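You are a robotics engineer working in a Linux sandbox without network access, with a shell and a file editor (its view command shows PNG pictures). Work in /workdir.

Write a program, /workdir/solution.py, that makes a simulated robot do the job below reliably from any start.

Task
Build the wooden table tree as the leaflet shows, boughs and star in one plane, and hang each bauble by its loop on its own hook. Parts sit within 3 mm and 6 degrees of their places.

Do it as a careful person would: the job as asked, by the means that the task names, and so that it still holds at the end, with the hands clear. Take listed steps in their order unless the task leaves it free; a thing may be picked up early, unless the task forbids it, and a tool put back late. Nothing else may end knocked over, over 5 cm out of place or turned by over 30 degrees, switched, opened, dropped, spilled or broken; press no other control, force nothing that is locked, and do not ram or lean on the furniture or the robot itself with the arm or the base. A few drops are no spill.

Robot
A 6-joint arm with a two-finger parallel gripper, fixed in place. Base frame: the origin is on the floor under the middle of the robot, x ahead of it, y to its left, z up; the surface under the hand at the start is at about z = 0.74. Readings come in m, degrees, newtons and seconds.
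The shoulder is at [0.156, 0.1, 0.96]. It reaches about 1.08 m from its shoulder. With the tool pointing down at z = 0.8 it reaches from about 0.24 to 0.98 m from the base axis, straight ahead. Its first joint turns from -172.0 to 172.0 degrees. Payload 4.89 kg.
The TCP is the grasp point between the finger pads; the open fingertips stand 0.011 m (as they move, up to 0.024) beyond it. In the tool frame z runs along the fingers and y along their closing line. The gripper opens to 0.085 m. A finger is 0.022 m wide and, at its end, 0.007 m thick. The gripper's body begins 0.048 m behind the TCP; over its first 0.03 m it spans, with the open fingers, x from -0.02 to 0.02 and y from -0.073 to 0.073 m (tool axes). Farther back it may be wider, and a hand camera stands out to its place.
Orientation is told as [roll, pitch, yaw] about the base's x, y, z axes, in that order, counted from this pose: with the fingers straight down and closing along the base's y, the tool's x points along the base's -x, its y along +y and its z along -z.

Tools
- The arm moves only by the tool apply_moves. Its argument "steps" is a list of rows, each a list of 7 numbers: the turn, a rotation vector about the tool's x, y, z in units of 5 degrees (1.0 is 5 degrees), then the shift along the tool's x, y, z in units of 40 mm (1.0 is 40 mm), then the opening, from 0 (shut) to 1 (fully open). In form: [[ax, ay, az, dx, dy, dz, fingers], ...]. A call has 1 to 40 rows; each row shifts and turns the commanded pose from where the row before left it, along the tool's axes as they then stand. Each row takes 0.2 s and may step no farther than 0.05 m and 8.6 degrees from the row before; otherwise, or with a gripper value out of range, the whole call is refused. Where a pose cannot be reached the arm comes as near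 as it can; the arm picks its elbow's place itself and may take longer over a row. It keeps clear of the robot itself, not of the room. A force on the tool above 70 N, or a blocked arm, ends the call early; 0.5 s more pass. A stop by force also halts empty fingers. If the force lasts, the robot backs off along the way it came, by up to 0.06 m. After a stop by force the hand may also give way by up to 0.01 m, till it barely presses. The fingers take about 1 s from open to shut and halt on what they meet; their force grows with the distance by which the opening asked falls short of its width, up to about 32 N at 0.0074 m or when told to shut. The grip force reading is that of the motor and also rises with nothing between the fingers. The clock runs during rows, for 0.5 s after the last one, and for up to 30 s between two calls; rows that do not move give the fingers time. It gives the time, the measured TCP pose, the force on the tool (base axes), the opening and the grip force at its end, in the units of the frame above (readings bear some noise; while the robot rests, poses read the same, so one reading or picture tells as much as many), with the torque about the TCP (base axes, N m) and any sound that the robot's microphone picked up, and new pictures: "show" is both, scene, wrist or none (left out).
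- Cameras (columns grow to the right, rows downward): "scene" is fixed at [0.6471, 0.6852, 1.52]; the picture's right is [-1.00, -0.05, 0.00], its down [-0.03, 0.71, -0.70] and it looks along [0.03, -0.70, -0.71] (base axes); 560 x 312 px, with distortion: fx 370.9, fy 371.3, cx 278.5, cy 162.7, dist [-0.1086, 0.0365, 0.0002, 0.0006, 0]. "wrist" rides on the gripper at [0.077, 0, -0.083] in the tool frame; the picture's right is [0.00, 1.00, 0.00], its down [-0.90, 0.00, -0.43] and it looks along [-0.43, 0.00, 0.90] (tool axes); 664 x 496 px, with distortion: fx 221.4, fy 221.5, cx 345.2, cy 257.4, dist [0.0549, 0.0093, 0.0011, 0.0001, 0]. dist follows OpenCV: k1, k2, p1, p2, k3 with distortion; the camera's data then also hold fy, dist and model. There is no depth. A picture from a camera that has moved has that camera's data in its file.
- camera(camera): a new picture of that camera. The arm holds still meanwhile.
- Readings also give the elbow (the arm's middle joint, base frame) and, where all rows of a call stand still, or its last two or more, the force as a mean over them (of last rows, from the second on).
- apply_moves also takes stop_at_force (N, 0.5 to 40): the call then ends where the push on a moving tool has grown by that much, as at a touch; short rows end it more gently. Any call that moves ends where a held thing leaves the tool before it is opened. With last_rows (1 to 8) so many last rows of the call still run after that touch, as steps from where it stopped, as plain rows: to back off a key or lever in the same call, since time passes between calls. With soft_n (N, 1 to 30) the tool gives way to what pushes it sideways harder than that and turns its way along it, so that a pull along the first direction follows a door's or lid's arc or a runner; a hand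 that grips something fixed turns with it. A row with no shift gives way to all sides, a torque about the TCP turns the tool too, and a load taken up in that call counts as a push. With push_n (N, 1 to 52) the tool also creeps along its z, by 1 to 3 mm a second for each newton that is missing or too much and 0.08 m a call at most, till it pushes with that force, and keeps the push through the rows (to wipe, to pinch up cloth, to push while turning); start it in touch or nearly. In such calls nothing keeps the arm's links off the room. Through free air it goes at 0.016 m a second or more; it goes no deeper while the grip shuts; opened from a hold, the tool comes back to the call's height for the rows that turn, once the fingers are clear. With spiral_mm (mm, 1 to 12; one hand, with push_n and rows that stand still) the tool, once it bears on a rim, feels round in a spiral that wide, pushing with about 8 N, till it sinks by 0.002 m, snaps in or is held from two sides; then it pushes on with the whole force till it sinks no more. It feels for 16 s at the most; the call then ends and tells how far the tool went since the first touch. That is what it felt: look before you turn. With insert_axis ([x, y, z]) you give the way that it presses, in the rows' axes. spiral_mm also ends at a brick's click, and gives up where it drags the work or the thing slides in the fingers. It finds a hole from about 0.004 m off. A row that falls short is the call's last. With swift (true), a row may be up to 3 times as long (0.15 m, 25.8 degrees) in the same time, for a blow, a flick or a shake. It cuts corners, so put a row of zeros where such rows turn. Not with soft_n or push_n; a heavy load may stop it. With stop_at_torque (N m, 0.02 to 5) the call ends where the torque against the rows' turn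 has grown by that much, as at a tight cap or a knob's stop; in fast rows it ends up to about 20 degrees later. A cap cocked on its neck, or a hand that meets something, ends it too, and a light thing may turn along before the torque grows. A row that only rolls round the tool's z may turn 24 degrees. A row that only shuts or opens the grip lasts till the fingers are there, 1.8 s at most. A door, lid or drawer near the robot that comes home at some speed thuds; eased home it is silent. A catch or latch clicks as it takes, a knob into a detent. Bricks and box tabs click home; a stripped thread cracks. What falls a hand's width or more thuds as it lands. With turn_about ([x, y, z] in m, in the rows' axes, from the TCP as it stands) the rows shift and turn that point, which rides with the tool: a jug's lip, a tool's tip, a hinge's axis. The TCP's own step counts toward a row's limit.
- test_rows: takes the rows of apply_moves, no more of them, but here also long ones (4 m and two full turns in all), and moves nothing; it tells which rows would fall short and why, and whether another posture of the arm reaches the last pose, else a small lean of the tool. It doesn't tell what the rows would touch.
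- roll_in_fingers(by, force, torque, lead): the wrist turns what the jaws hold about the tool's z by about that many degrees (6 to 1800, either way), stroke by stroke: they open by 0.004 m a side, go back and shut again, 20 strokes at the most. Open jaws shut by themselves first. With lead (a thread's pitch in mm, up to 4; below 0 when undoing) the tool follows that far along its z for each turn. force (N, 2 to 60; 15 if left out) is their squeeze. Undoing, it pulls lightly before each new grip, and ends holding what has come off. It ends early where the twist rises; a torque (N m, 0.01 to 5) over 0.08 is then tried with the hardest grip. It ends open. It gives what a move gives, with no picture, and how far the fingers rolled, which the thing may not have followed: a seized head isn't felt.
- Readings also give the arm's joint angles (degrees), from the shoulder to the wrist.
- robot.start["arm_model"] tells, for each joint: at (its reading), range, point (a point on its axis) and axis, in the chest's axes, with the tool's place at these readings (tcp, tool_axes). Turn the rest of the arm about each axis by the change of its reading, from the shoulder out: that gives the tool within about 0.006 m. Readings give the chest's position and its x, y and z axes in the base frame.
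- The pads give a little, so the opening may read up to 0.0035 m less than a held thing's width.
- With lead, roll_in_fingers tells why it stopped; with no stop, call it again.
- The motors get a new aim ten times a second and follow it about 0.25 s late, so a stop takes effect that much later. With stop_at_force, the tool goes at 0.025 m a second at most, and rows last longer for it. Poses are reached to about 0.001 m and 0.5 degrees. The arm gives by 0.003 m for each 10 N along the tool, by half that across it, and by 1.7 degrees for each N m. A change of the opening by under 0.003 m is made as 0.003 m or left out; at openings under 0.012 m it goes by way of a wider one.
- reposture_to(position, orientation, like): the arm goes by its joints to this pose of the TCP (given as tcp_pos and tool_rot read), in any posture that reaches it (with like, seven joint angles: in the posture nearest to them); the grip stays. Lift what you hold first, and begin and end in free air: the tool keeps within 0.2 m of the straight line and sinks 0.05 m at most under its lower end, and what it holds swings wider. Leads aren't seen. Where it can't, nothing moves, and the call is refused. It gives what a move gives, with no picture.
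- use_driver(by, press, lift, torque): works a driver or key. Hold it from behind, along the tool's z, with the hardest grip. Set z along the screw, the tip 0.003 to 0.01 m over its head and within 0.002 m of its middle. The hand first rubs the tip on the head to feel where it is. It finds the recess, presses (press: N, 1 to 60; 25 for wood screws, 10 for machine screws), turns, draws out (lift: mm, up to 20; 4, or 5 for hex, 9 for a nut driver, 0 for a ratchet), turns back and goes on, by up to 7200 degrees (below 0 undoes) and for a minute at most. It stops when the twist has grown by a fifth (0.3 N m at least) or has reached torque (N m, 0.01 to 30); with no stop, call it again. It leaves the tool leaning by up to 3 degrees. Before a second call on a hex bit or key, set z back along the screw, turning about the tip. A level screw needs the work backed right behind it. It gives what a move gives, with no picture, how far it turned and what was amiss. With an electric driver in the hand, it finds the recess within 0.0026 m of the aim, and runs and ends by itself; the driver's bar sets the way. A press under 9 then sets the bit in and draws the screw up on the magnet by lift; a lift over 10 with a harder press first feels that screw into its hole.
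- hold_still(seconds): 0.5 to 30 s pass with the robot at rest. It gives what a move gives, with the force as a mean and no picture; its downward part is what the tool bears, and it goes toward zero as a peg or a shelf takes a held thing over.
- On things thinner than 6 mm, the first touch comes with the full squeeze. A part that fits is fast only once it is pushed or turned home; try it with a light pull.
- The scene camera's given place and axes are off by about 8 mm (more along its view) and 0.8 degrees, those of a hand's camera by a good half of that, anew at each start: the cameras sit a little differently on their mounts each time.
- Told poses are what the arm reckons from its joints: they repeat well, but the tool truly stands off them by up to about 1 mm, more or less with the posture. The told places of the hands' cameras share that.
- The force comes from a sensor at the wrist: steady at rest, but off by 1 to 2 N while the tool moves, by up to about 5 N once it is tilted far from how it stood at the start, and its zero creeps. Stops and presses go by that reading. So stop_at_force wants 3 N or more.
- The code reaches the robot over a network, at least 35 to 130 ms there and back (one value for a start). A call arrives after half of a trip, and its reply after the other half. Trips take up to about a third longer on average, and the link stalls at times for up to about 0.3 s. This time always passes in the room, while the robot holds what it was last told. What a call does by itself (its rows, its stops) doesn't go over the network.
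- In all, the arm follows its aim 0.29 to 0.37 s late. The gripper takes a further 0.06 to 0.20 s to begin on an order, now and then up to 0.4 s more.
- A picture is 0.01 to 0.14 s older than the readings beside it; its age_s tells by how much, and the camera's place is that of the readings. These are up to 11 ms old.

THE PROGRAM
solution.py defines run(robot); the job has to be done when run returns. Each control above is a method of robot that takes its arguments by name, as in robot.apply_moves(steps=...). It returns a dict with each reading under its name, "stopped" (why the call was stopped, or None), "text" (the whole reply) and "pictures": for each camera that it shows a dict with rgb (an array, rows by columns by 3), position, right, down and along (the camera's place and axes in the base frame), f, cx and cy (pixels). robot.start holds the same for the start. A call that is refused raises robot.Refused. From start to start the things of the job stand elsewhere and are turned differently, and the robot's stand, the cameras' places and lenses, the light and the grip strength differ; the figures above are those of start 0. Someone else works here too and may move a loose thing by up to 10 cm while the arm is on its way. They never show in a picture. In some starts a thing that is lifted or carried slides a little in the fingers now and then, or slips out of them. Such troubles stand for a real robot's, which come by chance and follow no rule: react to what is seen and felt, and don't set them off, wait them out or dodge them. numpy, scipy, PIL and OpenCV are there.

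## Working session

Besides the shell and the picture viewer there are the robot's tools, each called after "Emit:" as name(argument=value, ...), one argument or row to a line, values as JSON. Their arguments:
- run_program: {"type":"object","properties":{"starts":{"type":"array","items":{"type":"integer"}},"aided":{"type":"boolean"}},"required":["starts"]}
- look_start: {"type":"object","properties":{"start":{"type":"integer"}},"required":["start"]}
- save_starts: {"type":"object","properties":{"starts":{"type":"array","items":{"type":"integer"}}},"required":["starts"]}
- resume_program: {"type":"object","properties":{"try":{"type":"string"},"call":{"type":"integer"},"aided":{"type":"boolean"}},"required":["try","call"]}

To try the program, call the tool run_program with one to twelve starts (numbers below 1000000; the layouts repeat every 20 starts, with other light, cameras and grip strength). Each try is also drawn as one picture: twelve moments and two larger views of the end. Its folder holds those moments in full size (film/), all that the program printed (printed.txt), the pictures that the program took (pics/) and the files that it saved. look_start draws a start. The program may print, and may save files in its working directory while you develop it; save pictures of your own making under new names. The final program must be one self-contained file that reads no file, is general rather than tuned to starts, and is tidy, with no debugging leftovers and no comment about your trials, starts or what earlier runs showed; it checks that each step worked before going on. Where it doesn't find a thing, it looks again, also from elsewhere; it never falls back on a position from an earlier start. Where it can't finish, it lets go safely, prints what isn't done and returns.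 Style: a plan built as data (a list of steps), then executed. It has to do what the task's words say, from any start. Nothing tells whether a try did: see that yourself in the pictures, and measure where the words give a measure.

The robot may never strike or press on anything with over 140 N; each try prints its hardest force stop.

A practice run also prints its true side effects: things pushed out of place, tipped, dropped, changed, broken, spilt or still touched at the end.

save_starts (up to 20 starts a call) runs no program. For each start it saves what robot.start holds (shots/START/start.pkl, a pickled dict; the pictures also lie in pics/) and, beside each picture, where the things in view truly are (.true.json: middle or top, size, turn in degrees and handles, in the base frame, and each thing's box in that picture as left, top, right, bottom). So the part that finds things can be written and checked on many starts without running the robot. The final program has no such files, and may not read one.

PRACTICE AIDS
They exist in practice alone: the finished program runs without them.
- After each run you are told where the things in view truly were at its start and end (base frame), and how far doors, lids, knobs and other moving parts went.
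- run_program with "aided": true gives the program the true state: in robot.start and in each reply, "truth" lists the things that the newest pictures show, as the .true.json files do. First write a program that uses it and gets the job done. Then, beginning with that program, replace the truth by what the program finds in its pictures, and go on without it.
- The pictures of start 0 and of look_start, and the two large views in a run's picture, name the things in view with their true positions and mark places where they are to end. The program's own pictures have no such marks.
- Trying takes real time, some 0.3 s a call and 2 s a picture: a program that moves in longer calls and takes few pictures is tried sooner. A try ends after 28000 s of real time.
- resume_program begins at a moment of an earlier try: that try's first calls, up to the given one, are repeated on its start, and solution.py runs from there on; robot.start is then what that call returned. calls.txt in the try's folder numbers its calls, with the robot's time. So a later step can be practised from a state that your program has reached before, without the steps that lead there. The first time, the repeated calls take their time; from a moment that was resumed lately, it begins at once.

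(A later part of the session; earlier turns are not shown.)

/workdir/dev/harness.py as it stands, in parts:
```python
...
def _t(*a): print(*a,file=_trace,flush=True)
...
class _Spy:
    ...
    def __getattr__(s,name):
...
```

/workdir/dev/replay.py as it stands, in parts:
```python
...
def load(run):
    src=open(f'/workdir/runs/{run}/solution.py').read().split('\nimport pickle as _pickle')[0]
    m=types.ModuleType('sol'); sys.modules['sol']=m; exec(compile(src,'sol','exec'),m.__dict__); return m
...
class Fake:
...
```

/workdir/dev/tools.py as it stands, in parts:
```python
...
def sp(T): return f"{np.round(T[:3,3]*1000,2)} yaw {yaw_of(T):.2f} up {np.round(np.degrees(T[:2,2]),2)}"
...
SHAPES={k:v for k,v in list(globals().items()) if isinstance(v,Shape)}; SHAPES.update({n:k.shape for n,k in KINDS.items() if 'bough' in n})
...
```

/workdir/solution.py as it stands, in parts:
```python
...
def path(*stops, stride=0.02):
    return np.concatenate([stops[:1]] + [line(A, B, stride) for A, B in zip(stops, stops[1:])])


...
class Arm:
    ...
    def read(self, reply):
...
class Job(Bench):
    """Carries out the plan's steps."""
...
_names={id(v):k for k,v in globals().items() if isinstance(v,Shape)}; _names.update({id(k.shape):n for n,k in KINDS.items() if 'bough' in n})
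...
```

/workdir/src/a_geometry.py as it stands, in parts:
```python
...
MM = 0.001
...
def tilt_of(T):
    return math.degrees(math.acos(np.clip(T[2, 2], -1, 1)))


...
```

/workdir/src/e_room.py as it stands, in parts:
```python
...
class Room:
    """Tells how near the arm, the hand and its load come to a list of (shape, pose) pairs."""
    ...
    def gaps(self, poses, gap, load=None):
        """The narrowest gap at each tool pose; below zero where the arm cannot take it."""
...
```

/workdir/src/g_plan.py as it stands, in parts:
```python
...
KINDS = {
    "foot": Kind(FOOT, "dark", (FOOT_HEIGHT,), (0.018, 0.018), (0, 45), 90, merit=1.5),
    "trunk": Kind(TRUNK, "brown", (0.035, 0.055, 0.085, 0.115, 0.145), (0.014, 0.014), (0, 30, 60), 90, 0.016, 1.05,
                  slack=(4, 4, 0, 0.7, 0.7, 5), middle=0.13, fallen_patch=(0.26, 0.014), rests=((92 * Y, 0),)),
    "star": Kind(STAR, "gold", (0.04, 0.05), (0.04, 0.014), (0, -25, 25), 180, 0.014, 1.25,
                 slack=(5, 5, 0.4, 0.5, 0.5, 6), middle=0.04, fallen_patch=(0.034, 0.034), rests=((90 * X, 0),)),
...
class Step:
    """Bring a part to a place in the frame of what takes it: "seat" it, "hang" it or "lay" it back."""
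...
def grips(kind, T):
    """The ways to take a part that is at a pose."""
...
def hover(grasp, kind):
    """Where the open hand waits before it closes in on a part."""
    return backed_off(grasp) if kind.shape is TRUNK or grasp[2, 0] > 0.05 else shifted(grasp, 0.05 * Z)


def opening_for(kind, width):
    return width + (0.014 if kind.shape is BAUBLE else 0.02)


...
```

```bash
cd /workdir; grep -n -B6 -A8 -i "left the" runs/022_start42/trace.txt | cut -c1-260 | head -40; grep -n -B4 -A4 -i "left the" runs/023_start54/trace.txt | cut -c1-260 | head -30; grep -il "left the" runs/*/trace.txt; cat dev/x7.py | head -60
```

```text
106-    #51 t=159.8 4r {'show': 'wrist'} [750.2 191.2 819.3] F[-1.3, -0.4, -0.5] gap 0.044   
107-  fit22 medium bough v2 sup 0.78 moved [-0.38  0.99  0.79] [ 0.    0.   -0.17] -> [770.46 168.84 740.79] yaw 135.21 up [0. 0.]
108-    #52 t=163.8 15r {'stop_at_force': 3.5, 'show': 'wrist'} [749.1 189.8 770. ] F[-1.4, -1.1, -0.6] gap 0.044   
109-  fit23 medium bough v1 sup 0.89 moved [ 0.45 -0.4   0.4 ] [ 0.    0.   -0.04] -> [770.42 169.43 741.19] yaw 135.18 up [0. 0.]
110-  fit24 medium bough v3 sup 0.84 moved [ 0.48 -0.25  0.47] [ 0.    0.   -0.09] -> [770.3  169.35 741.26] yaw 135.13 up [0. 0.]
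111-    #53 t=165.8 2r  [749.1 189.8 770.1] F[-1.7, -0.5, -0.4] gap 0.0241   
112:    #54 t=167.8 6r  [748.9 189.8 820.3] F[-1.6, -0.6, -1.5] gap 0.0 stopped in row 6: the held thing left the tool; the commanded pose is now the measured one  
113:!! take: stopped in row 6: the held thing left the tool; the commanded pose is now the measured one
114-    #55 t=169.1 3r  [749.  189.8 820.6] F[-1.2, -0.4, -1.3] gap 0.0   
115-    #56 t=171.0 2r  [749.  189.8 820.6] F[-1.3, -0.4, -1.2] gap 0.0445   
116-== seek medium bough after #56
117-== find_fallen medium bough after #56
118-    #57 t=173.6 9r {'show': 'wrist'} [ 711.2  213.1 1014.9] F[-1.0, -0.5, -0.3] gap 0.0445   
119-    #58 t=176.2 9r {'show': 'wrist'} [ 699.   151.8 1014.3] F[-0.2, 0.3, -0.6] gap 0.0445   
120-    #59 t=178.8 9r {'show': 'wrist'} [ 736.3  103.6 1015.6] F[0.6, 0.7, 0.1] gap 0.0445   
121-  sightings ['[788.81 190.96 740.  ] yaw 132.00 up [0. 0.]', '[665.81 154.96 766.  ] yaw 120.00 up [0. 0.]'] 2.1s
70-    #34 t=125.1 15r {'stop_at_force': 3.5, 'show': 'wrist'} [804.5 155.4 769. ] F[0.1, 0.1, -0.4] gap 0.0444   
71-  fit13 long bough v1 sup 0.85 moved [-0.17  0.01 -0.11] [0.   0.   0.04] -> [841.94 130.78 739.65] yaw 145.97 up [0. 0.]
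72-  fit14 long bough v3 sup 0.83 moved [-0.06  0.03 -0.13] [0.   0.   0.01] -> [841.84 130.82 739.63] yaw 145.94 up [0. 0.]
73-    #35 t=127.0 2r  [804.5 155.4 769. ] F[0.1, 0.5, -0.3] gap 0.024   
74:    #36 t=129.2 6r  [804.5 155.6 819.6] F[0.2, 0.3, -0.7] gap 0.0 stopped in row 6: the held thing left the tool; the commanded pose is now the measured one  
75:!! take: stopped in row 6: the held thing left the tool; the commanded pose is now the measured one
76-    #37 t=130.5 3r  [804.5 155.6 819.7] F[0.2, 0.2, -0.9] gap 0.0   
77-    #38 t=132.3 2r  [804.5 155.6 819.7] F[0.1, 0.6, -0.9] gap 0.044   
78-== seek long bough after #38
79-== find_fallen long bough after #38
runs/015_start3/trace.txt
runs/022_start42/trace.txt
runs/023_start54/trace.txt
def _x(robot):
    job=Job(robot); job.survey(); rng=np.random.default_rng(int(robot.start['tcp_pos'][0]*1e4)); a=job.arm; drops=[]
    f=job.where('foot')
    for step in PLAN[:5]+PLAN[5::2]:
        try:
            if step.part=='trunk': W=dict(job.things)
            frame=f@pose((0,0,.006)); 
            job.things.setdefault('_',(Shape().block((0,1),(0,1),(0,1)),frame))
            job.take(Step('seat',step.part,'_',(0,0,0.2),0.2,0.2) if step.action=='seat' else Step('seat',step.part,'_',(0,0,0.15),0.1,0.1))
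            top={'trunk':0.83}.get(step.part,0.95 if step.action=='hang' else 1.03)
            goal=tool_pose((*(f[:2,3]+(rng.uniform(-.1,.1,2) if step.action=='hang' else 0)),top+(0.115 if step.part=='trunk' else .03)),bearing(f[:3,3])+rng.uniform(-70,70),180-tilt_of(a.pose))
            P=path(a.pose,*job.way_to(goal)); k=int(len(P)*rng.uniform(.15,.95))
            a.go(*P[1:k:3],P[k],stride=.06); T=a.pose@job.load[1]; a.fingers(0.05); job.load=None; a.move(rest=5)
            n0=SPY.n; V=job.views_round(np.r_[T[:2,3],TABLE],(-45,0,45))
            drops.append(dict(part=step.part,at=T,views=[v.n for v in V],mount=a.mount,things={k:(_names.get(id(s)),P) for k,(s,P) in job.things.items() if k!='_'}))
            t=[t for t in a.reply['truth'] if step.part.split()[0] in t['name'] and 'block' not in t['name'] and 'capless' not in t['name']]
            _t('DROP',step.part,T[:3,3].round(3),[(x['centre'],x['yaw'],x['tilt'],x['foot_top_z']) for x in t])
        except Exception as e: _t('fail',step.part,_tb.format_exc()); job.load=None
    _pickle.dump(drops,open('drops.pkl','wb'))
_run=_x
```

```bash
cd /workdir; cat > dev/inject.py <<'EOF'

# --- dev only: open the fingers on purpose to practise recoveries
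_P={'trunk':.4,'star':.6,'bough':.15,'bauble':.35}
_inj={'armed':None,'done':set(),'rng':None}
_co=Job.close_on
def _coq(self,name,*a):
    r=_co(self,name,*a)
    if _inj['rng'] is None: _inj['rng']=np.random.default_rng(int(abs(SPY.start['tcp_pos'][0])*1e4)+int(SPY.start['pictures']['wrist']['rgb'].sum())%1000)
    rng=_inj['rng']
    if r and name not in _inj['done']:
        _inj['done'].add(name)
        if rng.random()<next(p for k,p in _P.items() if k in name):
            _inj['armed']=(name,0,1.0) if rng.random()<.65 else (name,1,rng.uniform(.1,1))
    return r
Job.close_on=_coq
def _apply(self,**kw):
    call=_Spy.__getattr__(self,'apply_moves')
    if not _inj['armed']: return call(**kw)
    name,k,share=_inj['armed']
    if k: _inj['armed']=(name,k-1,share); return call(**kw)
    _inj['armed']=None
    rows=kw['steps'][:max(1,round(len(kw['steps'])*share))]
    r=call(steps=rows); _t(f"@@ DROP {name} share {share:.2f} at {r['tcp_pos']}"); print(f"(dropped {name} {'at the lift' if share==1 else 'on the way'})")
    w=(r['finger_gap']+.008)/.085
    call(steps=[[0]*6+[w]]*5); r=call(steps=[[0]*6+[0]]*3)
    key=name.split()[0]
    _t('@@ now',[(t['centre'],t['yaw'],t.get('tilt')) for t in call(steps=[[0]*7],show='both').get('truth',[]) if key in t['name'] and 'block' not in t['name'] and 'capless' not in t['name']])
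    return dict(r,stopped='stopped in row 6: the held thing left the tool; the commanded pose is now the measured one' if r['finger_gap']<.002 else None)
_Spy.apply_moves=_apply
EOF
cat > dev/di.sh <<'EOF'
#!/bin/bash
cd /workdir; cat src/*.py dev/harness.py dev/inject.py > solution.py
EOF
bash dev/di.sh
```

```text
(no output)
```

Emit:
run_program(
  starts=[60,61,62,66,67,68],
  aided=true,
)

```text
start 60: the program ran to its end; ended at 735 s after 243 calls; force stops 0; side effects: none; picture: runs/025_start60/film.png
truly, at the start (base frame, m): round tree foot middle [0.592, 0.003, 0.758], turned 9.0 degrees; stepped tree trunk middle [0.887, -0.088, 0.878], turned -131.0 degrees; tree star middle [0.521, -0.253, 0.802], turned -133.0 degrees; long fir bough middle [0.908, 0.205, 0.757], turned 148.0 degrees; looped red bauble middle [0.413, -0.109, 0.785], turned -133.0 degrees; looped red bauble middle [0.372, -0.153, 0.785], turned -133.0 degrees; medium fir bough middle [0.799, 0.151, 0.757], turned -26.0 degrees; looped silver bauble middle [0.454, -0.148, 0.785], turned -133.0 degrees; looped silver bauble middle [0.413, -0.192, 0.785], turned -133.0 degrees; short fir bough middle [0.716, 0.101, 0.757], turned -49.0 degrees; looped blue bauble middle [0.495, -0.187, 0.785], turned -133.0 degrees; looped blue bauble middle [0.453, -0.23, 0.785], turned -133.0 degrees
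truly, at the end (base frame, m): round tree foot middle [0.592, 0.003, 0.758], turned 9.0 degrees; stepped tree trunk middle [0.592, 0.003, 0.879], turned -80.0 degrees; tree star middle [0.592, 0.003, 1.026], turned 101.0 degrees; long fir bough middle [0.592, 0.003, 0.845], turned 101.0 degrees; looped red bauble middle [0.57, 0.125, 0.811], turned 100.0 degrees; looped red bauble middle [0.615, -0.121, 0.81], turned -79.0 degrees; medium fir bough middle [0.592, 0.003, 0.909], turned -79.0 degrees; looped silver bauble middle [0.609, -0.089, 0.874], turned -78.0 degrees; looped silver bauble middle [0.575, 0.094, 0.874], turned 104.0 degrees; short fir bough middle [0.592, 0.003, 0.973], turned 101.0 degrees; looped blue bauble middle [0.604, -0.057, 0.938], turned -79.0 degrees; looped blue bauble middle [0.581, 0.062, 0.938], turned -77.0 degrees; dimpled bauble board middle [0.455, -0.19, 0.753], turned -133.0 degrees; tree leaflet middle [0.724, -0.321, 0.873], turned -131.0 degrees
(dropped trunk at the lift)
(dropped medium bough on the way)
Setback: stopped in row 6: the held thing left the tool; the commanded pose is now the measured one.
(dropped star at the lift)
Setback: stopped in row 6: the held thing left the tool; the commanded pose is now the measured one.
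(dropped blue bauble 2 at the lift)
Setback: stopped in row 6: the held thing left the tool; the commanded pose is now the measured one.
The tree is built and its baubles hang.

start 61: the program ran to its end; ended at 1640 s after 420 calls; force stops 0; side effects: bt red0 on the floor; bt red1 on the floor; bt blue1 on the floor; picture: runs/025_start61/film.png
truly, at the start (base frame, m): round tree foot middle [0.526, 0.037, 0.758], turned -34.0 degrees; stepped tree trunk middle [0.888, 0.033, 0.878], turned -116.0 degrees; tree star middle [0.475, -0.221, 0.802], turned -138.0 degrees; long fir bough middle [0.888, 0.288, 0.757], turned -69.0 degrees; looped red bauble middle [0.378, -0.07, 0.785], turned -138.0 degrees; looped red bauble middle [0.333, -0.111, 0.785], turned -138.0 degrees; medium fir bough middle [0.807, 0.209, 0.757], turned -48.0 degrees; looped silver bauble middle [0.415, -0.112, 0.785], turned -138.0 degrees; looped silver bauble middle [0.371, -0.152, 0.785], turned -138.0 degrees; short fir bough middle [0.694, 0.175, 0.757], turned -84.0 degrees; looped blue bauble middle [0.453, -0.153, 0.785], turned -138.0 degrees; looped blue bauble middle [0.409, -0.193, 0.785], turned -138.0 degrees
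truly, at the end (base frame, m): round tree foot middle [0.526, 0.037, 0.758], turned -34.0 degrees; stepped tree trunk middle [0.526, 0.037, 0.879], turned -123.0 degrees; tree star middle [0.526, 0.037, 1.026], turned 146.0 degrees; long fir bough middle [0.526, 0.037, 0.845], turned -33.0 degrees; looped red bauble middle [0.217, 0.121, 0.01], turned -134.0 degrees; medium fir bough middle [0.526, 0.037, 0.909], turned -34.0 degrees; looped silver bauble middle [0.449, 0.088, 0.874], turned 146.0 degrees; looped silver bauble middle [0.603, -0.014, 0.874], turned -33.0 degrees; short fir bough middle [0.526, 0.037, 0.973], turned -34.0 degrees; looped blue bauble middle [0.576, 0.002, 0.938], turned -39.0 degrees; dimpled bauble board middle [0.413, -0.153, 0.753], turned -138.0 degrees; tree leaflet middle [0.759, -0.269, 0.873], turned -144.0 degrees
(dropped medium bough at the lift)
Setback: stopped in row 6: the held thing left the tool; the commanded pose is now the measured one.
(dropped red bauble 1 at the lift)
Setback: stopped in row 6: the held thing left the tool; the commanded pose is now the measured one.
Setback: the red bauble 1 is not where it was.
The red bauble 1 is nowhere to be seen.
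(dropped red bauble 2 at the lift)
Setback: stopped in row 6: the held thing left the tool; the commanded pose is now the measured one.
The red bauble 2 is nowhere to be seen.
(dropped blue bauble 1 at the lift)
Setback: stopped in row 6: the held thing left the tool; the commanded pose is now the measured one.
The blue bauble 1 is nowhere to be seen.
(dropped blue bauble 2 on the way)
Setback: stopped in row 6: the held thing left the tool; the commanded pose is now the measured one.
Not done: red bauble 1, red bauble 2, blue bauble 1

start 62: the program ran to its end; ended at 310 s after 104 calls; force stops 0; side effects: none; picture: runs/025_start62/film.png
truly, at the start (base frame, m): round tree foot middle [0.62, -0.054, 0.758], turned -74.0 degrees; stepped tree trunk middle [0.805, 0.011, 0.878], turned -133.0 degrees; tree star middle [0.564, -0.31, 0.802], turned -135.0 degrees; long fir bough middle [0.856, 0.173, 0.757], turned -51.0 degrees; looped red bauble middle [0.459, -0.164, 0.785], turned -135.0 degrees; looped red bauble middle [0.416, -0.207, 0.785], turned -135.0 degrees; medium fir bough middle [0.77, 0.167, 0.757], turned -45.0 degrees; looped silver bauble middle [0.498, -0.204, 0.785], turned -135.0 degrees; looped silver bauble middle [0.456, -0.246, 0.785], turned -135.0 degrees; short fir bough middle [0.662, 0.164, 0.757], turned -59.0 degrees; looped blue bauble middle [0.538, -0.243, 0.785], turned -135.0 degrees; looped blue bauble middle [0.496, -0.286, 0.785], turned -135.0 degrees; trunk holder block middle [0.805, 0.011, 0.755], turned -133.0 degrees; dimpled bauble board middle [0.498, -0.245, 0.753], turned -135.0 degrees; tree leaflet middle [0.796, -0.29, 0.873], turned -135.0 degrees
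truly, at the end (base frame, m): round tree foot middle [0.62, -0.054, 0.758], turned -74.0 degrees; stepped tree trunk middle [0.62, -0.054, 0.879], turned -75.0 degrees; long fir bough middle [0.62, -0.054, 0.845], turned -75.0 degrees; looped red bauble middle [0.459, -0.164, 0.785], turned -135.0 degrees; looped red bauble middle [0.416, -0.207, 0.785], turned -135.0 degrees; medium fir bough middle [0.619, -0.054, 0.909], turned -75.0 degrees; looped silver bauble middle [0.498, -0.204, 0.785], turned -135.0 degrees; short fir bough middle [0.765, 0.088, 0.752], turned -147.0 degrees; trunk holder block middle [0.805, 0.011, 0.755], turned -133.0 degrees; capless gold bauble middle [0.965, 0.324, 0.782], turned -135.0 degrees; stemmed pine cone middle [1.005, 0.284, 0.778], turned -135.0 degrees; capless gold bauble middle [0.922, 0.368, 0.782], turned -135.0 degrees; capless gold bauble middle [0.878, 0.412, 0.782], turned -135.0 degrees; trimming board middle [0.988, 0.352, 0.754], turned -135.0 degrees; velvet bow middle [1.066, 0.275, 0.77], turned -135.0 degrees; capless red bauble middle [1.016, 0.375, 0.782], turned -135.0 degrees
(dropped long bough at the lift)
Setback: stopped in row 6: the held thing left the tool; the commanded pose is now the measured one.
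(dropped short bough on the way)
Setback: stopped in row 6: the held thing left the tool; the commanded pose is now the measured one.
Setback: the short bough cannot be reached.
Setback: the short bough cannot be reached.
Setback: the short bough cannot be reached.
Setback: the short bough cannot be reached.
Setback: the short bough cannot be reached.
Setback: the short bough cannot be reached.
Setback: the short bough cannot be reached.
Not done: short bough, star, red bauble 1, red bauble 2, silver bauble 1, silver bauble 2, blue bauble 1, blue bauble 2

start 66: the program ran to its end; ended at 682 s after 229 calls; force stops 0; side effects: none; picture: runs/025_start66/film.png
truly, at the start (base frame, m): round tree foot middle [0.629, -0.082, 0.758], turned -87.0 degrees; stepped tree trunk middle [0.852, 0.022, 0.878], turned -142.0 degrees; tree star middle [0.487, -0.27, 0.802], turned -144.0 degrees; long fir bough middle [0.843, 0.247, 0.757], turned -41.0 degrees; looped red bauble middle [0.408, -0.109, 0.785], turned -144.0 degrees; looped red bauble middle [0.359, -0.145, 0.785], turned -144.0 degrees; medium fir bough middle [0.752, 0.176, 0.757], turned 124.0 degrees; looped silver bauble middle [0.441, -0.155, 0.785], turned -144.0 degrees; looped silver bauble middle [0.392, -0.19, 0.785], turned -144.0 degrees; short fir bough middle [0.692, 0.149, 0.757], turned -44.0 degrees; looped blue bauble middle [0.474, -0.2, 0.785], turned -144.0 degrees; looped blue bauble middle [0.425, -0.235, 0.785], turned -144.0 degrees
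truly, at the end (base frame, m): round tree foot middle [0.629, -0.083, 0.758], turned -89.0 degrees; stepped tree trunk middle [0.629, -0.083, 0.879], turned -180.0 degrees; tree star middle [0.629, -0.083, 1.026], turned 89.0 degrees; long fir bough middle [0.629, -0.083, 0.845], turned -90.0 degrees; looped red bauble middle [0.628, 0.042, 0.811], turned -90.0 degrees; looped red bauble middle [0.631, -0.208, 0.811], turned 76.0 degrees; medium fir bough middle [0.629, -0.083, 0.909], turned 90.0 degrees; looped silver bauble middle [0.509, 0.003, 0.752], turned -83.0 degrees; looped silver bauble middle [0.63, -0.176, 0.874], turned -88.0 degrees; short fir bough middle [0.629, -0.083, 0.973], turned -91.0 degrees; looped blue bauble middle [0.486, -0.145, 0.751], turned 51.0 degrees; looped blue bauble middle [0.629, -0.143, 0.938], turned -91.0 degrees; dimpled bauble board middle [0.434, -0.197, 0.753], turned -144.0 degrees; tree leaflet middle [0.781, -0.294, 0.873], turned -135.0 degrees
(dropped silver bauble 1 at the lift)
Setback: stopped in row 6: the held thing left the tool; the commanded pose is now the measured one.
Setback: the silver bauble 1 is not where it was.
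Setback: the silver bauble 1 cannot be reached.
Setback: the silver bauble 1 cannot be reached.
Setback: the silver bauble 1 cannot be reached.
Setback: the silver bauble 1 cannot be reached.
Setback: the silver bauble 1 cannot be reached.
Setback: the silver bauble 1 cannot be reached.
(dropped blue bauble 1 at the lift)
Setback: stopped in row 6: the held thing left the tool; the commanded pose is now the measured one.
Setback: the blue bauble 1 cannot be reached.
Setback: the blue bauble 1 cannot be reached.
Setback: the blue bauble 1 cannot be reached.
Setback: the blue bauble 1 cannot be reached.
Setback: the blue bauble 1 cannot be reached.
Setback: the blue bauble 1 cannot be reached.
Setback: the blue bauble 1 cannot be reached.
Not done: silver bauble 1, blue bauble 1

start 67: the program ran to its end; ended at 828 s after 242 calls; force stops 0; side effects: none; picture: runs/025_start67/film.png
truly, at the start (base frame, m): round tree foot middle [0.554, -0.084, 0.758], turned -19.0 degrees; stepped tree trunk middle [0.833, -0.005, 0.878], turned -152.0 degrees; tree star middle [0.475, -0.347, 0.802], turned -131.0 degrees; long fir bough middle [0.832, 0.209, 0.757], turned 111.0 degrees; looped red bauble middle [0.361, -0.209, 0.785], turned -131.0 degrees; looped red bauble middle [0.321, -0.254, 0.785], turned -131.0 degrees; medium fir bough middle [0.713, 0.158, 0.757], turned -32.0 degrees; looped silver bauble middle [0.403, -0.246, 0.785], turned -131.0 degrees; looped silver bauble middle [0.364, -0.291, 0.785], turned -131.0 degrees; short fir bough middle [0.654, 0.04, 0.757], turned -36.0 degrees; looped blue bauble middle [0.445, -0.282, 0.785], turned -131.0 degrees; looped blue bauble middle [0.406, -0.328, 0.785], turned -131.0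 degrees; dimpled bauble board middle [0.405, -0.287, 0.753], turned -131.0 degrees; tree leaflet middle [0.73, -0.344, 0.873], turned -137.0 degrees
truly, at the end (base frame, m): round tree foot middle [0.554, -0.083, 0.758], turned -20.0 degrees; stepped tree trunk middle [0.554, -0.083, 0.879], turned -109.0 degrees; tree star middle [0.554, -0.083, 1.026], turned -110.0 degrees; long fir bough middle [0.554, -0.084, 0.845], turned -109.0 degrees; looped red bauble middle [0.444, -0.057, 0.751], turned -44.0 degrees; looped red bauble middle [0.595, 0.035, 0.81], turned -109.0 degrees; medium fir bough middle [0.554, -0.084, 0.909], turned 71.0 degrees; looped silver bauble middle [0.523, -0.171, 0.874], turned -110.0 degrees; looped silver bauble middle [0.585, 0.003, 0.874], turned 71.0 degrees; short fir bough middle [0.554, -0.083, 0.973], turned -109.0 degrees; looped blue bauble middle [0.574, -0.026, 0.938], turned 68.0 degrees; looped blue bauble middle [0.534, -0.141, 0.938], turned 71.0 degrees; dimpled bauble board middle [0.406, -0.287, 0.753], turned -131.0 degrees; tree leaflet middle [0.73, -0.344, 0.873], turned -137.0 degrees
(dropped medium bough at the lift)
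Setback: stopped in row 6: the held thing left the tool; the commanded pose is now the measured one.
(dropped star at the lift)
Setback: stopped in row 6: the held thing left the tool; the commanded pose is now the measured one.
(dropped red bauble 1 at the lift)
Setback: stopped in row 6: the held thing left the tool; the commanded pose is now the measured one.
Setback: the red bauble 1 cannot be reached.
Setback: the red bauble 1 cannot be reached.
Setback: the red bauble 1 cannot be reached.
Setback: the red bauble 1 cannot be reached.
Setback: the red bauble 1 cannot be reached.
Setback: the red bauble 1 cannot be reached.
Setback: the red bauble 1 cannot be reached.
(dropped silver bauble 2 on the way)
Setback: stopped in row 6: the held thing left the tool; the commanded pose is now the measured one.
Not done: red bauble 1

start 68: the program ran to its end; ended at 826 s after 251 calls; force stops 0; side effects: none; picture: runs/025_start68/film.png
truly, at the start (base frame, m): round tree foot middle [0.647, -0.014, 0.758], turned -138.0 degrees; stepped tree trunk middle [0.945, -0.034, 0.878], turned -142.0 degrees; tree star middle [0.488, -0.224, 0.802], turned -145.0 degrees; long fir bough middle [0.859, 0.256, 0.757], turned -52.0 degrees; looped red bauble middle [0.411, -0.062, 0.785], turned -145.0 degrees; looped red bauble middle [0.362, -0.097, 0.785], turned -145.0 degrees; medium fir bough middle [0.83, 0.171, 0.757], turned -55.0 degrees; looped silver bauble middle [0.443, -0.108, 0.785], turned -145.0 degrees; looped silver bauble middle [0.394, -0.142, 0.785], turned -145.0 degrees; short fir bough middle [0.692, 0.141, 0.757], turned -58.0 degrees; looped blue bauble middle [0.475, -0.154, 0.785], turned -145.0 degrees; looped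 blue bauble middle [0.426, -0.188, 0.785], turned -145.0 degrees
truly, at the end (base frame, m): round tree foot middle [0.647, -0.014, 0.758], turned -138.0 degrees; stepped tree trunk middle [0.647, -0.014, 0.879], turned -47.0 degrees; tree star middle [0.648, -0.014, 1.026], turned -137.0 degrees; long fir bough middle [0.647, -0.014, 0.845], turned 43.0 degrees; looped red bauble middle [0.479, -0.078, 0.76], turned 36.0 degrees; looped red bauble middle [0.739, 0.071, 0.81], turned -138.0 degrees; medium fir bough middle [0.648, -0.014, 0.909], turned 43.0 degrees; looped silver bauble middle [0.579, -0.077, 0.874], turned -137.0 degrees; looped silver bauble middle [0.716, 0.048, 0.874], turned -139.0 degrees; short fir bough middle [0.647, -0.014, 0.973], turned 43.0 degrees; looped blue bauble middle [0.603, -0.055, 0.938], turned -137.0 degrees; looped blue bauble middle [0.698, 0.087, 0.75], turned 35.0 degrees; tree leaflet middle [0.746, -0.241, 0.873], turned -128.0 degrees; dimpled bauble board middle [0.435, -0.149, 0.753], turned -145.0 degrees
(dropped long bough at the lift)
Setback: stopped in row 6: the held thing left the tool; the commanded pose is now the measured one.
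(dropped star at the lift)
Setback: stopped in row 6: the held thing left the tool; the commanded pose is now the measured one.
(dropped red bauble 1 on the way)
Setback: stopped in row 6: the held thing left the tool; the commanded pose is now the measured one.
Setback: the red bauble 1 cannot be reached.
Setback: the red bauble 1 cannot be reached.
Setback: the red bauble 1 cannot be reached.
Setback: the red bauble 1 cannot be reached.
Setback: the red bauble 1 cannot be reached.
Setback: the red bauble 1 cannot be reached.
Setback: the red bauble 1 cannot be reached.
(dropped blue bauble 2 at the lift)
Setback: stopped in row 6: the held thing left the tool; the commanded pose is now the measured one.
Setback: the blue bauble 2 cannot be reached.
Setback: the blue bauble 2 cannot be reached.
Setback: the blue bauble 2 cannot be reached.
Setback: the blue bauble 2 cannot be reached.
Setback: the blue bauble 2 cannot be reached.
Setback: the blue bauble 2 cannot be reached.
Not done: red bauble 1, blue bauble 2
```

```bash
cd /workdir; for r in 62 66 67 68 61; do echo "=== $r"; grep -E "@@|sightings|== (seek|take|lay|find_f)|way (lay|hang|seat).*None|fit[0-9]+ (BAUBLE|BALL|short).*v3" runs/025_start$r/trace.txt | awk '/@@ DROP/{n=0} {n++} n<12' | awk '/@@/{f=1} f' | cut -c1-200 | sed 's/  */ /g' | uniq | head -40; done
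```

```text
=== 62
@@ DROP long bough share 1.00 at [0.8275, 0.206, 0.8194]
@@ now [([0.85, 0.169, 0.757], -51.0, 0)]
== seek long bough after #42
== find_fallen long bough after #42
 sightings ['[850.43 166.9 740. ] yaw 126.00 up [0. 0.]', '[784.43 145.9 766. ] yaw 132.00 up [0. 0.]', '[673.43 151.9 766. ] yaw 120.00 up [0. 0.]', '[643.43 202.9 766. ] yaw 120.00 up [0. 0
 sightings ['[850.43 166.9 740. ] yaw 126.00 up [0. 0.]', '[766.43 166.9 766. ] yaw 132.00 up [0. 0.]'] 2.3s
== take long bough after #48
== take medium bough after #68
== take short bough after #87
 fit41 short bough v3 sup 0.84 moved [-0.02 0.02 -0.1 ] [ 0. 0. -0.05] -> [662.18 163.21 739.64] yaw 121.40 up [0. 0.]
@@ DROP short bough share 0.55 at [0.6702, 0.0499, 0.9898]
@@ now [([0.765, 0.088, 0.752], -147.0, 90)]
== seek short bough after #98
== find_fallen short bough after #98
 sightings ['[763.38 92.53 740. ] yaw 30.00 up [0. 0.]', '[ 517.38 -243.47 776. ] yaw 48.00 up [0. 0.]', '[ 712.38 -297.47 766. ] yaw 48.00 up [0. 0.]'] 3.7s
 sightings ['[764.38 90.53 740. ] yaw 30.00 up [0. 0.]'] 2.1s
 fit42 short bough v3 sup 0.79 moved [ 1.73 -2.75 1.28] [ 0.32 -1.41 -1.4 ] -> [755.43 101.3 752.1 ] yaw 32.60 up [ 30.86 -48.27]
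 way seat short bough None 0.0s
== take short bough after #104
 way lay short bough None 0.1s
 way seat short bough None 0.0s
=== 66
@@ DROP silver bauble 1 share 1.00 at [0.4371, -0.1585, 0.8449]
@@ now [([0.509, 0.003, 0.752], -83.0, 104), ([0.392, -0.19, 0.785], -144.0, 0)]
== seek silver bauble 1 after #168
== find_fallen silver bauble 1 after #168
 sightings ['[505.03 7.26 740. ] yaw 0.00 up [0. 0.]', '[ 673.03 -235.74 766. ] yaw 0.00 up [0. 0.]', '[ 745.03 -160.74 776. ] yaw 0.00 up [0. 0.]', '[ 574.03 -367.74 740. ] yaw 0.00 up [0. 
 sightings ['[504.03 3.26 740. ] yaw 0.00 up [0. 0.]'] 1.7s
 fit92 BALL v3 sup 0.81 moved [-1.19 -0.18 0.54] [0. 0. 0.] -> [499.84 1.09 755.54] yaw 0.00 up [0. 0.]
 fit93 BAUBLE v3 sup 0.65 moved [ 0.03 0.02 -0.04] [-3.39 -0.73 2.17] -> [499.82 1.09 755.59] yaw 92.15 up [53.36 11.84]
== take silver bauble 1 after #174
== seek silver bauble 1 after #176
== find_fallen silver bauble 1 after #176
@@ DROP blue bauble 1 share 1.00 at [0.4698, -0.2043, 0.8439]
@@ now [([0.486, -0.145, 0.751], 51.0, 109), ([0.425, -0.236, 0.785], -144.0, 0)]
== seek blue bauble 1 after #208
== find_fallen blue bauble 1 after #208
 sightings ['[ 495.76 -149.43 740. ] yaw 0.00 up [0. 0.]', '[ 420.76 -230.43 776. ] yaw 0.00 up [0. 0.]'] 1.2s
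 sightings ['[ 494.76 -150.43 740. ] yaw 0.00 up [0. 0.]'] 1.2s
 fit116 BALL v3 sup 0.75 moved [-0.29 0.91 0.37] [0. 0. 0.] -> [ 494.47 -149.51 755.37] yaw 0.00 up [0. 0.]
 fit117 BAUBLE v3 sup 0.67 moved [-0.01 -0. -0.01] [ 2.26 1.8 -6.73] -> [ 494.48 -149.52 755.37] yaw -126.44 up [-47.52 24.41]
 way hang blue bauble 1 None 0.1s
== take blue bauble 1 after #214
 way lay blue bauble 1 None 0.2s
=== 67
@@ DROP medium bough share 1.00 at [0.6888, 0.1728, 0.8196]
@@ now [([0.704, 0.149, 0.757], -32.0, 0)]
== seek medium bough after #63
== find_fallen medium bough after #63
 sightings ['[705.42 149.19 740. ] yaw 150.00 up [0. 0.]', '[648.42 47.19 766. ] yaw 138.00 up [0. 0.]'] 2.7s
 sightings ['[707.42 148.19 740. ] yaw 150.00 up [0. 0.]', '[647.42 43.19 766. ] yaw 114.00 up [0. 0.]', '[620.42 94.19 776. ] yaw 126.00 up [0. 0.]'] 1.4s
== take medium bough after #69
== take short bough after #88
 fit42 short bough v3 sup 0.81 moved [-0.55 0.26 0.55] [ 0. 0. -0.16] -> [654.3 39.81 741.16] yaw 143.77 up [0. 0.]
== take star after #108
@@ DROP star share 1.00 at [0.4762, -0.3473, 0.8728]
@@ now [([0.476, -0.348, 0.802], -133.0, 0)]
== seek star after #118
== take star after #121
== take red bauble 1 after #140
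 fit69 BAUBLE v3 sup 0.76 moved [ 0.41 -0.08 0.45] [0.05 0.2 0.33] -> [ 361.14 -209.12 776.93] yaw -130.05 up [0.21 0.18]
@@ DROP red bauble 1 share 1.00 at [0.3577, -0.2126, 0.8448]
@@ now [([0.444, -0.057, 0.751], -44.0, 106), ([0.321, -0.254, 0.785], -131.0, 0)]
== seek red bauble 1 after #150
== find_fallen red bauble 1 after #150
 sightings ['[436.92 -63.72 740. ] yaw 0.00 up [0. 0.]', '[ 319.92 -249.72 776. ] yaw 0.00 up [0. 0.]'] 2.3s
 sightings ['[435.92 -64.72 740. ] yaw 0.00 up [0. 0.]'] 1.7s
 fit70 BALL v3 sup 0.78 moved [-1.44 -0.3 2.56] [0. 0. 0.] -> [437.48 -63.02 754.56] yaw 0.00 up [0. 0.]
 fit71 BAUBLE v3 sup 0.74 moved [-0.01 0.09 -0.08] [ 0.27 2.07 -1.45] -> [437.42 -63.01 754.67] yaw 133.98 up [45.39 28.1 ]
 way hang red bauble 1 None 0.8s
== take red bauble 1 after #156
 way lay red bauble 1 None 1.0s
@@ DROP silver bauble 2 share 0.55 at [0.5847, -0.1909, 1.0905]
@@ now [([0.523, -0.171, 0.874], -110.0, 1), ([0.584, -0.185, 0.761], -122.0, 42)]
== seek silver bauble 2 after #191
== find_fallen silver bauble 2 after #191
 sightings ['[ 818.41 -144.57 740. ] yaw 0.00 up [0. 0.]', '[ 524.41 -414.57 740. ] yaw 0.00 up [0. 0.]', '[ 593.41 -189.57 740. ] yaw 0.00 up [0. 0.]', '[ 659.41 -285.57 740. ] yaw 0.00 up [
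 sightings ['[ 817.41 -142.57 740. ] yaw 0.00 up [0. 0.]'] 1.4s
 fit103 BALL v3 sup 0.50 moved [ 0.6 3.58 -0.96] [0. 0. 0.] -> [ 824.01 -132.99 769.04] yaw 0.00 up [0. 0.]
 fit104 BAUBLE v3 sup 0.53 moved [ 0.02 -0.65 -0.21] [-2.36 -2.44 -3.02] -> [ 824.32 -132.82 768.46] yaw 57.01 up [ 32.4 -37.01]
 sightings ['[ 520.41 -412.57 740. ] yaw 0.00 up [0. 0.]'] 1.8s
 fit105 BALL v3 sup 0.48 moved [ 1.4 -1.57 -2.13] [0. 0. 0.] -> [ 527.81 -416.14 755.87] yaw 0.00 up [0. 0.]
 fit106 BAUBLE v3 sup 0.50 moved [-0.08 -0.19 -0.26] [-3.17 -0.85 -6.2 ] -> [ 527.9 -416.42 755.72] yaw 160.11 up [13.69 55.04]
=== 68
@@ DROP long bough share 1.00 at [0.8981, 0.2919, 0.8199]
@@ now [([0.925, 0.255, 0.757], -55.0, 0)]
== seek long bough after #47
== find_fallen long bough after #47
 sightings ['[924.75 256.91 740. ] yaw 126.00 up [0. 0.]', '[840.75 157.91 766. ] yaw 126.00 up [0. 0.]'] 2.3s
 sightings ['[924.75 256.91 740. ] yaw 126.00 up [0. 0.]', '[819.75 196.91 766. ] yaw 120.00 up [0. 0.]'] 2.5s
== take long bough after #53
== take medium bough after #73
== take short bough after #93
 fit44 short bough v3 sup 0.87 moved [ 0.06 -0.03 0.08] [0. 0. 0.06] -> [693.31 141.57 740.4 ] yaw 121.89 up [0. 0.]
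== take star after #112
@@ DROP star share 1.00 at [0.4888, -0.2233, 0.8718]
@@ now [([0.49, -0.221, 0.802], -149.0, 0)]
== seek star after #122
== take star after #125
== take red bauble 1 after #144
 fit71 BAUBLE v3 sup 0.75 moved [ 0.04 -0.04 -0.02] [-0.25 0.07 -0.63] -> [411.19 -62.36 775.8 ] yaw -148.11 up [-0.96 -0.52]
@@ DROP red bauble 1 share 0.93 at [0.4774, -0.0671, 0.8932]
@@ now [([0.479, -0.078, 0.76], 36.0, 52), ([0.362, -0.097, 0.785], -145.0, 0)]
== seek red bauble 1 after #155
== find_fallen red bauble 1 after #155
 sightings ['[479.52 -68.55 740. ] yaw 0.00 up [0. 0.]', '[362.52 -92.55 776. ] yaw 0.00 up [0. 0.]', '[551.52 -11.55 766. ] yaw 0.00 up [0. 0.]'] 1.6s
 sightings ['[481.52 -69.55 740. ] yaw 0.00 up [0. 0.]', '[538.52 -33.55 766. ] yaw 0.00 up [0. 0.]'] 2.7s
 fit72 BALL v3 sup 0.77 moved [-0.38 -0.73 -0.83] [0. 0. 0.] -> [481.14 -70.28 754.17] yaw 0.00 up [0. 0.]
 fit73 BAUBLE v3 sup 0.63 moved [-0.02 -0.01 -0.02] [-1.91 0.92 2.33] -> [481.13 -70.27 754.15] yaw 18.44 up [ -0.2 -48.53]
 way hang red bauble 1 None 0.2s
== take red bauble 1 after #161
 way lay red bauble 1 None 0.2s
@@ DROP blue bauble 2 share 1.00 at [0.423, -0.1903, 0.8443]
@@ now [([0.603, -0.055, 0.938], -137.0, 0), ([0.473, -0.163, 0.778], -13.0, 78)]
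== seek blue bauble 2 after #221
== find_fallen blue bauble 2 after #221
 sightings ['[ 476.19 -153.4 766. ] yaw 0.00 up [0. 0.]'] 2.0s
 sightings ['[ 475.19 -151.4 766. ] yaw 0.00 up [0. 0.]'] 1.2s
 fit131 BALL v3 sup 0.73 moved [ 1.4 -0.02 -2.47] [0. 0. 0.] -> [ 476.58 -153.43 775.53] yaw 0.00 up [0. 0.]
 fit132 BAUBLE v3 sup 0.64 moved [ 0.02 -0.09 -0.04] [-1.45 -2.63 -0.11] -> [ 476.64 -153.44 775.45] yaw -1.40 up [-15.73 -47.11]
== take blue bauble 2 after #227
 fit135 BAUBLE v3 sup 0.57 moved [-0.04 -0.13 -0.03] [-0.27 0.9 -0.07] -> [ 475.96 -153.84 775.06] yaw -0.67 up [-15.03 -47.01]
== seek blue bauble 2 after #239
=== 61
@@ DROP medium bough share 1.00 at [0.7871, 0.2337, 0.8188]
@@ now [([0.806, 0.212, 0.757], -48.0, 0)]
== seek medium bough after #61
== find_fallen medium bough after #61
 sightings ['[805.38 215.2 740. ] yaw 132.00 up [0. 0.]', '[691.38 191.2 766. ] yaw 96.00 up [0. 0.]', '[1156.38 557.2 740. ] yaw 90.00 up [0. 0.]', '[1111.38 560.2 766. ] yaw 90.00 up [0
 sightings ['[804.38 214.2 740. ] yaw 132.00 up [0. 0.]', '[696.38 190.2 766. ] yaw 96.00 up [0. 0.]'] 2.8s
== take medium bough after #67
== take short bough after #86
 fit43 short bough v3 sup 0.87 moved [ 0.17 -0.07 0.14] [ 0. 0. -0.04] -> [694.28 175.88 740.56] yaw 96.12 up [0. 0.]
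== take star after #105
== take red bauble 1 after #124
@@ DROP red bauble 1 share 1.00 at [0.3793, -0.0671, 0.8441]
@@ now [([0.365, -0.131, 0.778], 67.0, 100), ([0.333, -0.111, 0.785], -138.0, 0)]
== seek red bauble 1 after #134
== find_fallen red bauble 1 after #134
 sightings ['[ 356.55 -128.43 766. ] yaw 0.00 up [0. 0.]', '[434.55 18.57 766. ] yaw 0.00 up [0. 0.]'] 2.6s
 sightings ['[ 355.55 -126.43 766. ] yaw 0.00 up [0. 0.]'] 2.2s
 fit65 BALL v3 sup 0.61 moved [0.59 0.29 0.6 ] [0. 0. 0.] -> [ 356.14 -128.13 778.6 ] yaw 0.00 up [0. 0.]
 fit66 BAUBLE v3 sup 0.53 moved [-0.01 -0.07 -0.07] [ 2.22 -2.26 -2.45] -> [ 356.17 -128.12 778.5 ] yaw 66.88 up [ 24.32 -25.6 ]
 sightings ['[460.55 -42.43 766. ] yaw 0.00 up [0. 0.]'] 1.7s
 fit67 BALL v3 sup 0.24 moved [-0.17 -0.08 0.64] [0. 0. 0.] -> [466.38 -36.51 778.64] yaw 0.00 up [0. 0.]
 fit68 BAUBLE v3 sup 0.26 moved [-0.4 0.12 -0.58] [-0.05 -3.76 -0.41] -> [466.93 -36.89 778.89] yaw -157.24 up [-25.6 50.79]
@@ DROP red bauble 2 share 1.00 at [0.336, -0.1063, 0.8445]
@@ now [([0.217, 0.121, 0.01], -134.0, 112)]
== seek red bauble 2 after #273
== find_fallen red bauble 2 after #273
 sightings ['[453.21 -45.93 766. ] yaw 0.00 up [0. 0.]'] 1.0s
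 sightings ['[443.21 -16.93 766. ] yaw 0.00 up [0. 0.]'] 1.1s
 fit132 BALL v3 sup 0.21 moved [-0.43 1.38 -0.96] [0. 0. 0.] -> [439.78 -13.56 789.04] yaw 0.00 up [0. 0.]
 fit133 BAUBLE v3 sup 0.23 moved [ 0.1 -0.13 0. ] [0.47 1.15 0.66] -> [439.76 -13.61 788.89] yaw -167.93 up [-0.77 53.49]
== find_fallen red bauble 2 after #278
 sightings ['[466.93 111.07 776. ] yaw 0.00 up [0. 0.]'] 1.5s
 sightings ['[471.93 131.07 766. ] yaw 0.00 up [0. 0.]'] 1.2s
@@ DROP blue bauble 1 share 1.00 at [0.4491, -0.1551, 0.8442]
@@ now [([0.485, -0.073, 0.751], 148.0, 111), ([0.409, -0.193, 0.785], -138.0, 0)]
== seek blue bauble 1 after #350
== find_fallen blue bauble 1 after #350
 sightings ['[493.43 -69.14 740. ] yaw 0.00 up [0. 0.]', '[ 406.43 -189.14 776. ] yaw 0.00 up [0. 0.]'] 1.4s
 sightings ['[492.43 -67.14 740. ] yaw 0.00 up [0. 0.]'] 1.3s
 fit181 BALL v3 sup 0.61 moved [ 1.12 -0.54 -1.18] [0. 0. 0.] -> [493.54 -67.68 753.82] yaw 0.00 up [0. 0.]
```

```bash
cd /workdir; cat dev/replay.py; cat dev/tools.py | head -60
```

```text
import sys,pickle,os,types
# replays a logged run through its own solution.py and saves every route() question
def load(run):
    src=open(f'/workdir/runs/{run}/solution.py').read().split('\nimport pickle as _pickle')[0]
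    m=types.ModuleType('sol'); sys.modules['sol']=m; exec(compile(src,'sol','exec'),m.__dict__); return m
class Done(Exception): pass
class Fake:
    class Refused(Exception): pass
    def __init__(s,run): s.L=pickle.load(open(f'/workdir/runs/{run}/log.pkl','rb')); s.start=s.L[0]; s.n=0
    def __getattr__(s,name):
        def call(**kw):
            s.n+=1
            if s.n>=len(s.L): raise Done
            return s.L[s.n]
        return call
if __name__=='__main__':
  for run in sys.argv[1:]:
    m=load(run); R=Fake(run); Q=[]; r0=m.route
    names={id(v):k for k,v in m.__dict__.items() if isinstance(v,m.Shape)}; names.update({id(k.shape):n for n,k in m.KINDS.items() if 'bough' in n})
    def route(things,start,goal,gap,load):
        r=r0(things,start,goal,gap,load); Q.append(dict(n=R.n,things=[(names[id(s)],T) for s,T in things],start=start,goal=goal,gap=gap,load=load and (names[id(load[0])],load[1]),ok=r is not None)); return r
    m.route=route
    try: m.run(R)
    except Done: pass
    pickle.dump(Q,open(f'/workdir/runs/{run}/routes.pkl','wb'))
import sys,pickle,glob,os,json
sys.path.insert(0,'/workdir/dev')
for f in sorted(glob.glob('/workdir/src/*.py')): exec(compile(open(f).read(),f,'exec'),globals())
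np.set_printoptions(precision=2,suppress=True,linewidth=180)
def tool_of(r):
    T=pose(r['tcp_pos']); T[:3,:3]=Rotation.from_euler('xyz',r['tool_rot'],degrees=True).as_matrix()@np.diag([-1.,1,-1]); return T
def loadviews(run,mount):
    return [View(r['pictures']['wrist'],mount,tool_of(r),r['finger_gap']) for r in pickle.load(open(f'/workdir/runs/{run}/log.pkl','rb')) if isinstance(r,dict) and r.get('pictures') and 'wrist' in r['pictures']]
def draw(view,items,sc=3,crop=True,pad=25,size=None,hand=False):
    im=np.ascontiguousarray(view.image.astype(np.uint8)[...,::-1]); im=(255*(im/255.)**0.8).astype(np.uint8)
    im=cv2.resize(im,None,fx=sc,fy=sc,interpolation=cv2.INTER_CUBIC); allp=[]
    for shape,T in items:
        idx,px,n,w=marks_in_sight(view,shape.seen_from(carry(inverse(T),view.eye)),T); allp.append(px)
        for p in px: cv2.circle(im,tuple(np.round(((p+.5)*sc-.5)*16).astype(int)),16,(255,0,255),-1,cv2.LINE_AA,4)
    if hand:
        s,T=view.blockers[0]
        for c in s.corners:
            P=carry(T,c); P=np.concatenate([a+(b-a)*np.linspace(0,1,12)[:,None] for a in P for b in P]); P=P[(P-view.eye)@view.camera[:3,2]>0.01]
            cv2.polylines(im,[cv2.convexHull((view.project(P)*sc).astype(np.int32))],True,(0,255,255),1)
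    if crop and allp and len(np.concatenate(allp)):
        p=np.concatenate(allp); c=(p.min(0)+p.max(0))/2; h=(p.max(0)-p.min(0)).max()/2+pad
        im=cv2.getRectSubPix(im,(int(2*h*sc),int(2*h*sc)),tuple(float(x) for x in c*sc))
    if size: im=cv2.resize(im,(size,int(size*im.shape[0]/im.shape[1])),interpolation=cv2.INTER_AREA)
    return im
def sheet(ims,cols,out='/workdir/v/a.png'):
    H=max(i.shape[0] for i in ims);W=max(i.shape[1] for i in ims)
    ims=[cv2.copyMakeBorder(i,0,H-i.shape[0],0,W-i.shape[1],0) for i in ims]
    while len(ims)%cols: ims.append(ims[0]*0)
    cv2.imwrite(out,np.vstack([np.hstack(ims[i:i+cols]) for i in range(0,len(ims),cols)]))
def sp(T): return f"{np.round(T[:3,3]*1000,2)} yaw {yaw_of(T):.2f} up {np.round(np.degrees(T[:2,2]),2)}"
def survey_run(n): return [os.path.basename(p) for p in glob.glob(f'/workdir/runs/00[789]_start{n}')][0]
def survey(n,mount=None): return loadviews(survey_run(n),mount)
def truths(n):
    out={}
    for r in pickle.load(open(f'/workdir/runs/{survey_run(n)}/log.pkl','rb')):
        for t in r.get('truth',[]): out[t['name'],tuple(t['centre'])]=t
    return list(out.values())
def true_of(ts,name): return [t for t in ts if name in t['name']]
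SHAPES={k:v for k,v in list(globals().items()) if isinstance(v,Shape)}; SHAPES.update({n:k.shape for n,k in KINDS.items() if 'bough' in n})
_logs={}
def runlog(run):
    if run not in _logs: _logs[run]=(pickle.load(open(f'/workdir/runs/{run}/log.pkl','rb')),pickle.load(open(f'/workdir/runs/{run}/fits.pkl','rb')))
    return _logs[run]
def fitviews(run,i):
    L,F=runlog(run); f=F[i]; V=[]
    for n,cam,bl in f['views']:
        r=L[n]; v=View(r['pictures']['wrist'],None,tool_of(r),r['finger_gap']); v.camera=cam; v.n=n; V.append(v.behind(*[(SHAPES[s],P) for s,P in bl if s]))
    return f,V
```

```bash
cd /workdir; cat > dev/noway.py <<'EOF'
import sys,pickle,os,types,dataclasses
sys.path.insert(0,'/workdir/dev'); from replay import Fake,Done
os.makedirs('/tmp/rp',exist_ok=True); os.chdir('/tmp/rp')
for run in sys.argv[1:]:
    m=types.ModuleType('sol'); sys.modules['sol']=m; exec(compile(open(f'/workdir/runs/{run}/solution.py').read(),'sol','exec'),m.__dict__)
    Q=[]; w0=m.Job.way
    def way(self,step):
        r=w0(self,step)
        if r is None or (step.part in self.last_seen):
            Q.append(dict(n=m.SPY.n,ok=r is not None,step=dataclasses.astuple(step),things={k:(m._names[id(s)],T) for k,(s,T) in self.things.items()},load=self.load and self.load[1],width=self.width))
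        return r
    m.Job.way=way; m._pickle=types.SimpleNamespace(dump=lambda *a:None)
    try: m.run(Fake(run))
    except Done: pass
    pickle.dump(Q,open(f'/workdir/runs/{run}/noway.pkl','wb'))
EOF
(python dev/noway.py 025_start62 025_start66 >/dev/null &  python dev/noway.py 025_start67 025_start68 > /dev/null; wait); ls runs/025*/noway.pkl
```

```text
runs/025_start62/noway.pkl
runs/025_start66/noway.pkl
runs/025_start67/noway.pkl
runs/025_start68/noway.pkl
```

```bash
cd /workdir; cat > dev/t47.py <<'EOF'
exec(open('/workdir/dev/tools.py').read())
def cases(run):
    seen=set()
    for q in pickle.load(open(f'/workdir/runs/{run}/noway.pkl','rb')):
        st=Step(*q['step']); key=(st.action,st.part,q['n'])
        if key in seen or q['ok']: continue
        seen.add(key); yield st,{k:(SHAPES[s],T) for k,(s,T) in q['things'].items()},q
if __name__=='__main__':
  for run in sys.argv[1:]:
    for st,things,q in cases(run):
        if st.action!='lay': continue
        kind=KINDS[st.part]
        if q['load'] is not None: print(run,st.part,'in hand',q['n']); continue
        T=things[st.part][1]; holds=grips(kind,T)
        room=Room([t for n,t in things.items() if n!=st.part],1.0)
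        g=[room.gaps(path(hover(T@h.tool,kind),T@h.tool),opening_for(kind,h.width)).min() for h in holds]
        print(run,q['n'],st.part,sp(T),'tilt',round(tilt_of(T)),'holds',len(holds),'takeable',sum(np.array(g)>MM/2),'best',np.round(max(g)*1000,1))
        j=int(np.argmax(g)); h=holds[j]
        print('   by thing',{n:round(1000*Room([t],1.0).gaps(path(hover(T@h.tool,kind),T@h.tool),opening_for(kind,h.width)).min(),1) for n,t in things.items() if n!=st.part and Room([t],1.0).gaps(path(hover(T@h.tool,kind),T@h.tool),opening_for(kind,h.width)).min()<.004})
EOF
python dev/t47.py 025_start62 025_start66 025_start67 025_start68
```

```text
025_start62 104 short bough [755.43 101.3  752.1 ] yaw 32.60 up [ 30.86 -48.27] tilt 90 holds 2 takeable 0 best -34.3
   by thing {'trunk': np.float64(-34.3)}
025_start66 185 silver bauble 1 [ 728.07 -221.19  764.98] yaw 146.28 up [35.97 39.4 ] tilt 111 holds 72 takeable 0 best -32.1
   by thing {'leaflet': np.float64(-32.1), 'long bough': np.float64(-1.4), 'red bauble 2': np.float64(2.9)}
025_start66 214 blue bauble 1 [ 494.48 -149.52  755.37] yaw -126.44 up [-47.52  24.41] tilt 111 holds 72 takeable 0 best -8.4
   by thing {'board': np.float64(-8.4)}
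025_start67 156 red bauble 1 [437.42 -63.01 754.67] yaw 133.98 up [45.39 28.1 ] tilt 111 holds 72 takeable 3 best 7.7
   by thing {}
025_start68 161 red bauble 1 [481.13 -70.27 754.15] yaw 18.44 up [ -0.2  -48.53] tilt 58 holds 80 takeable 0 best -0.1
   by thing {'board': np.float64(-0.1)}
025_start68 248 blue bauble 2 [705.4   93.03 754.69] yaw 37.36 up [-39.94 -33.79] tilt 114 holds 72 takeable 1 best 5.0
   by thing {}
```

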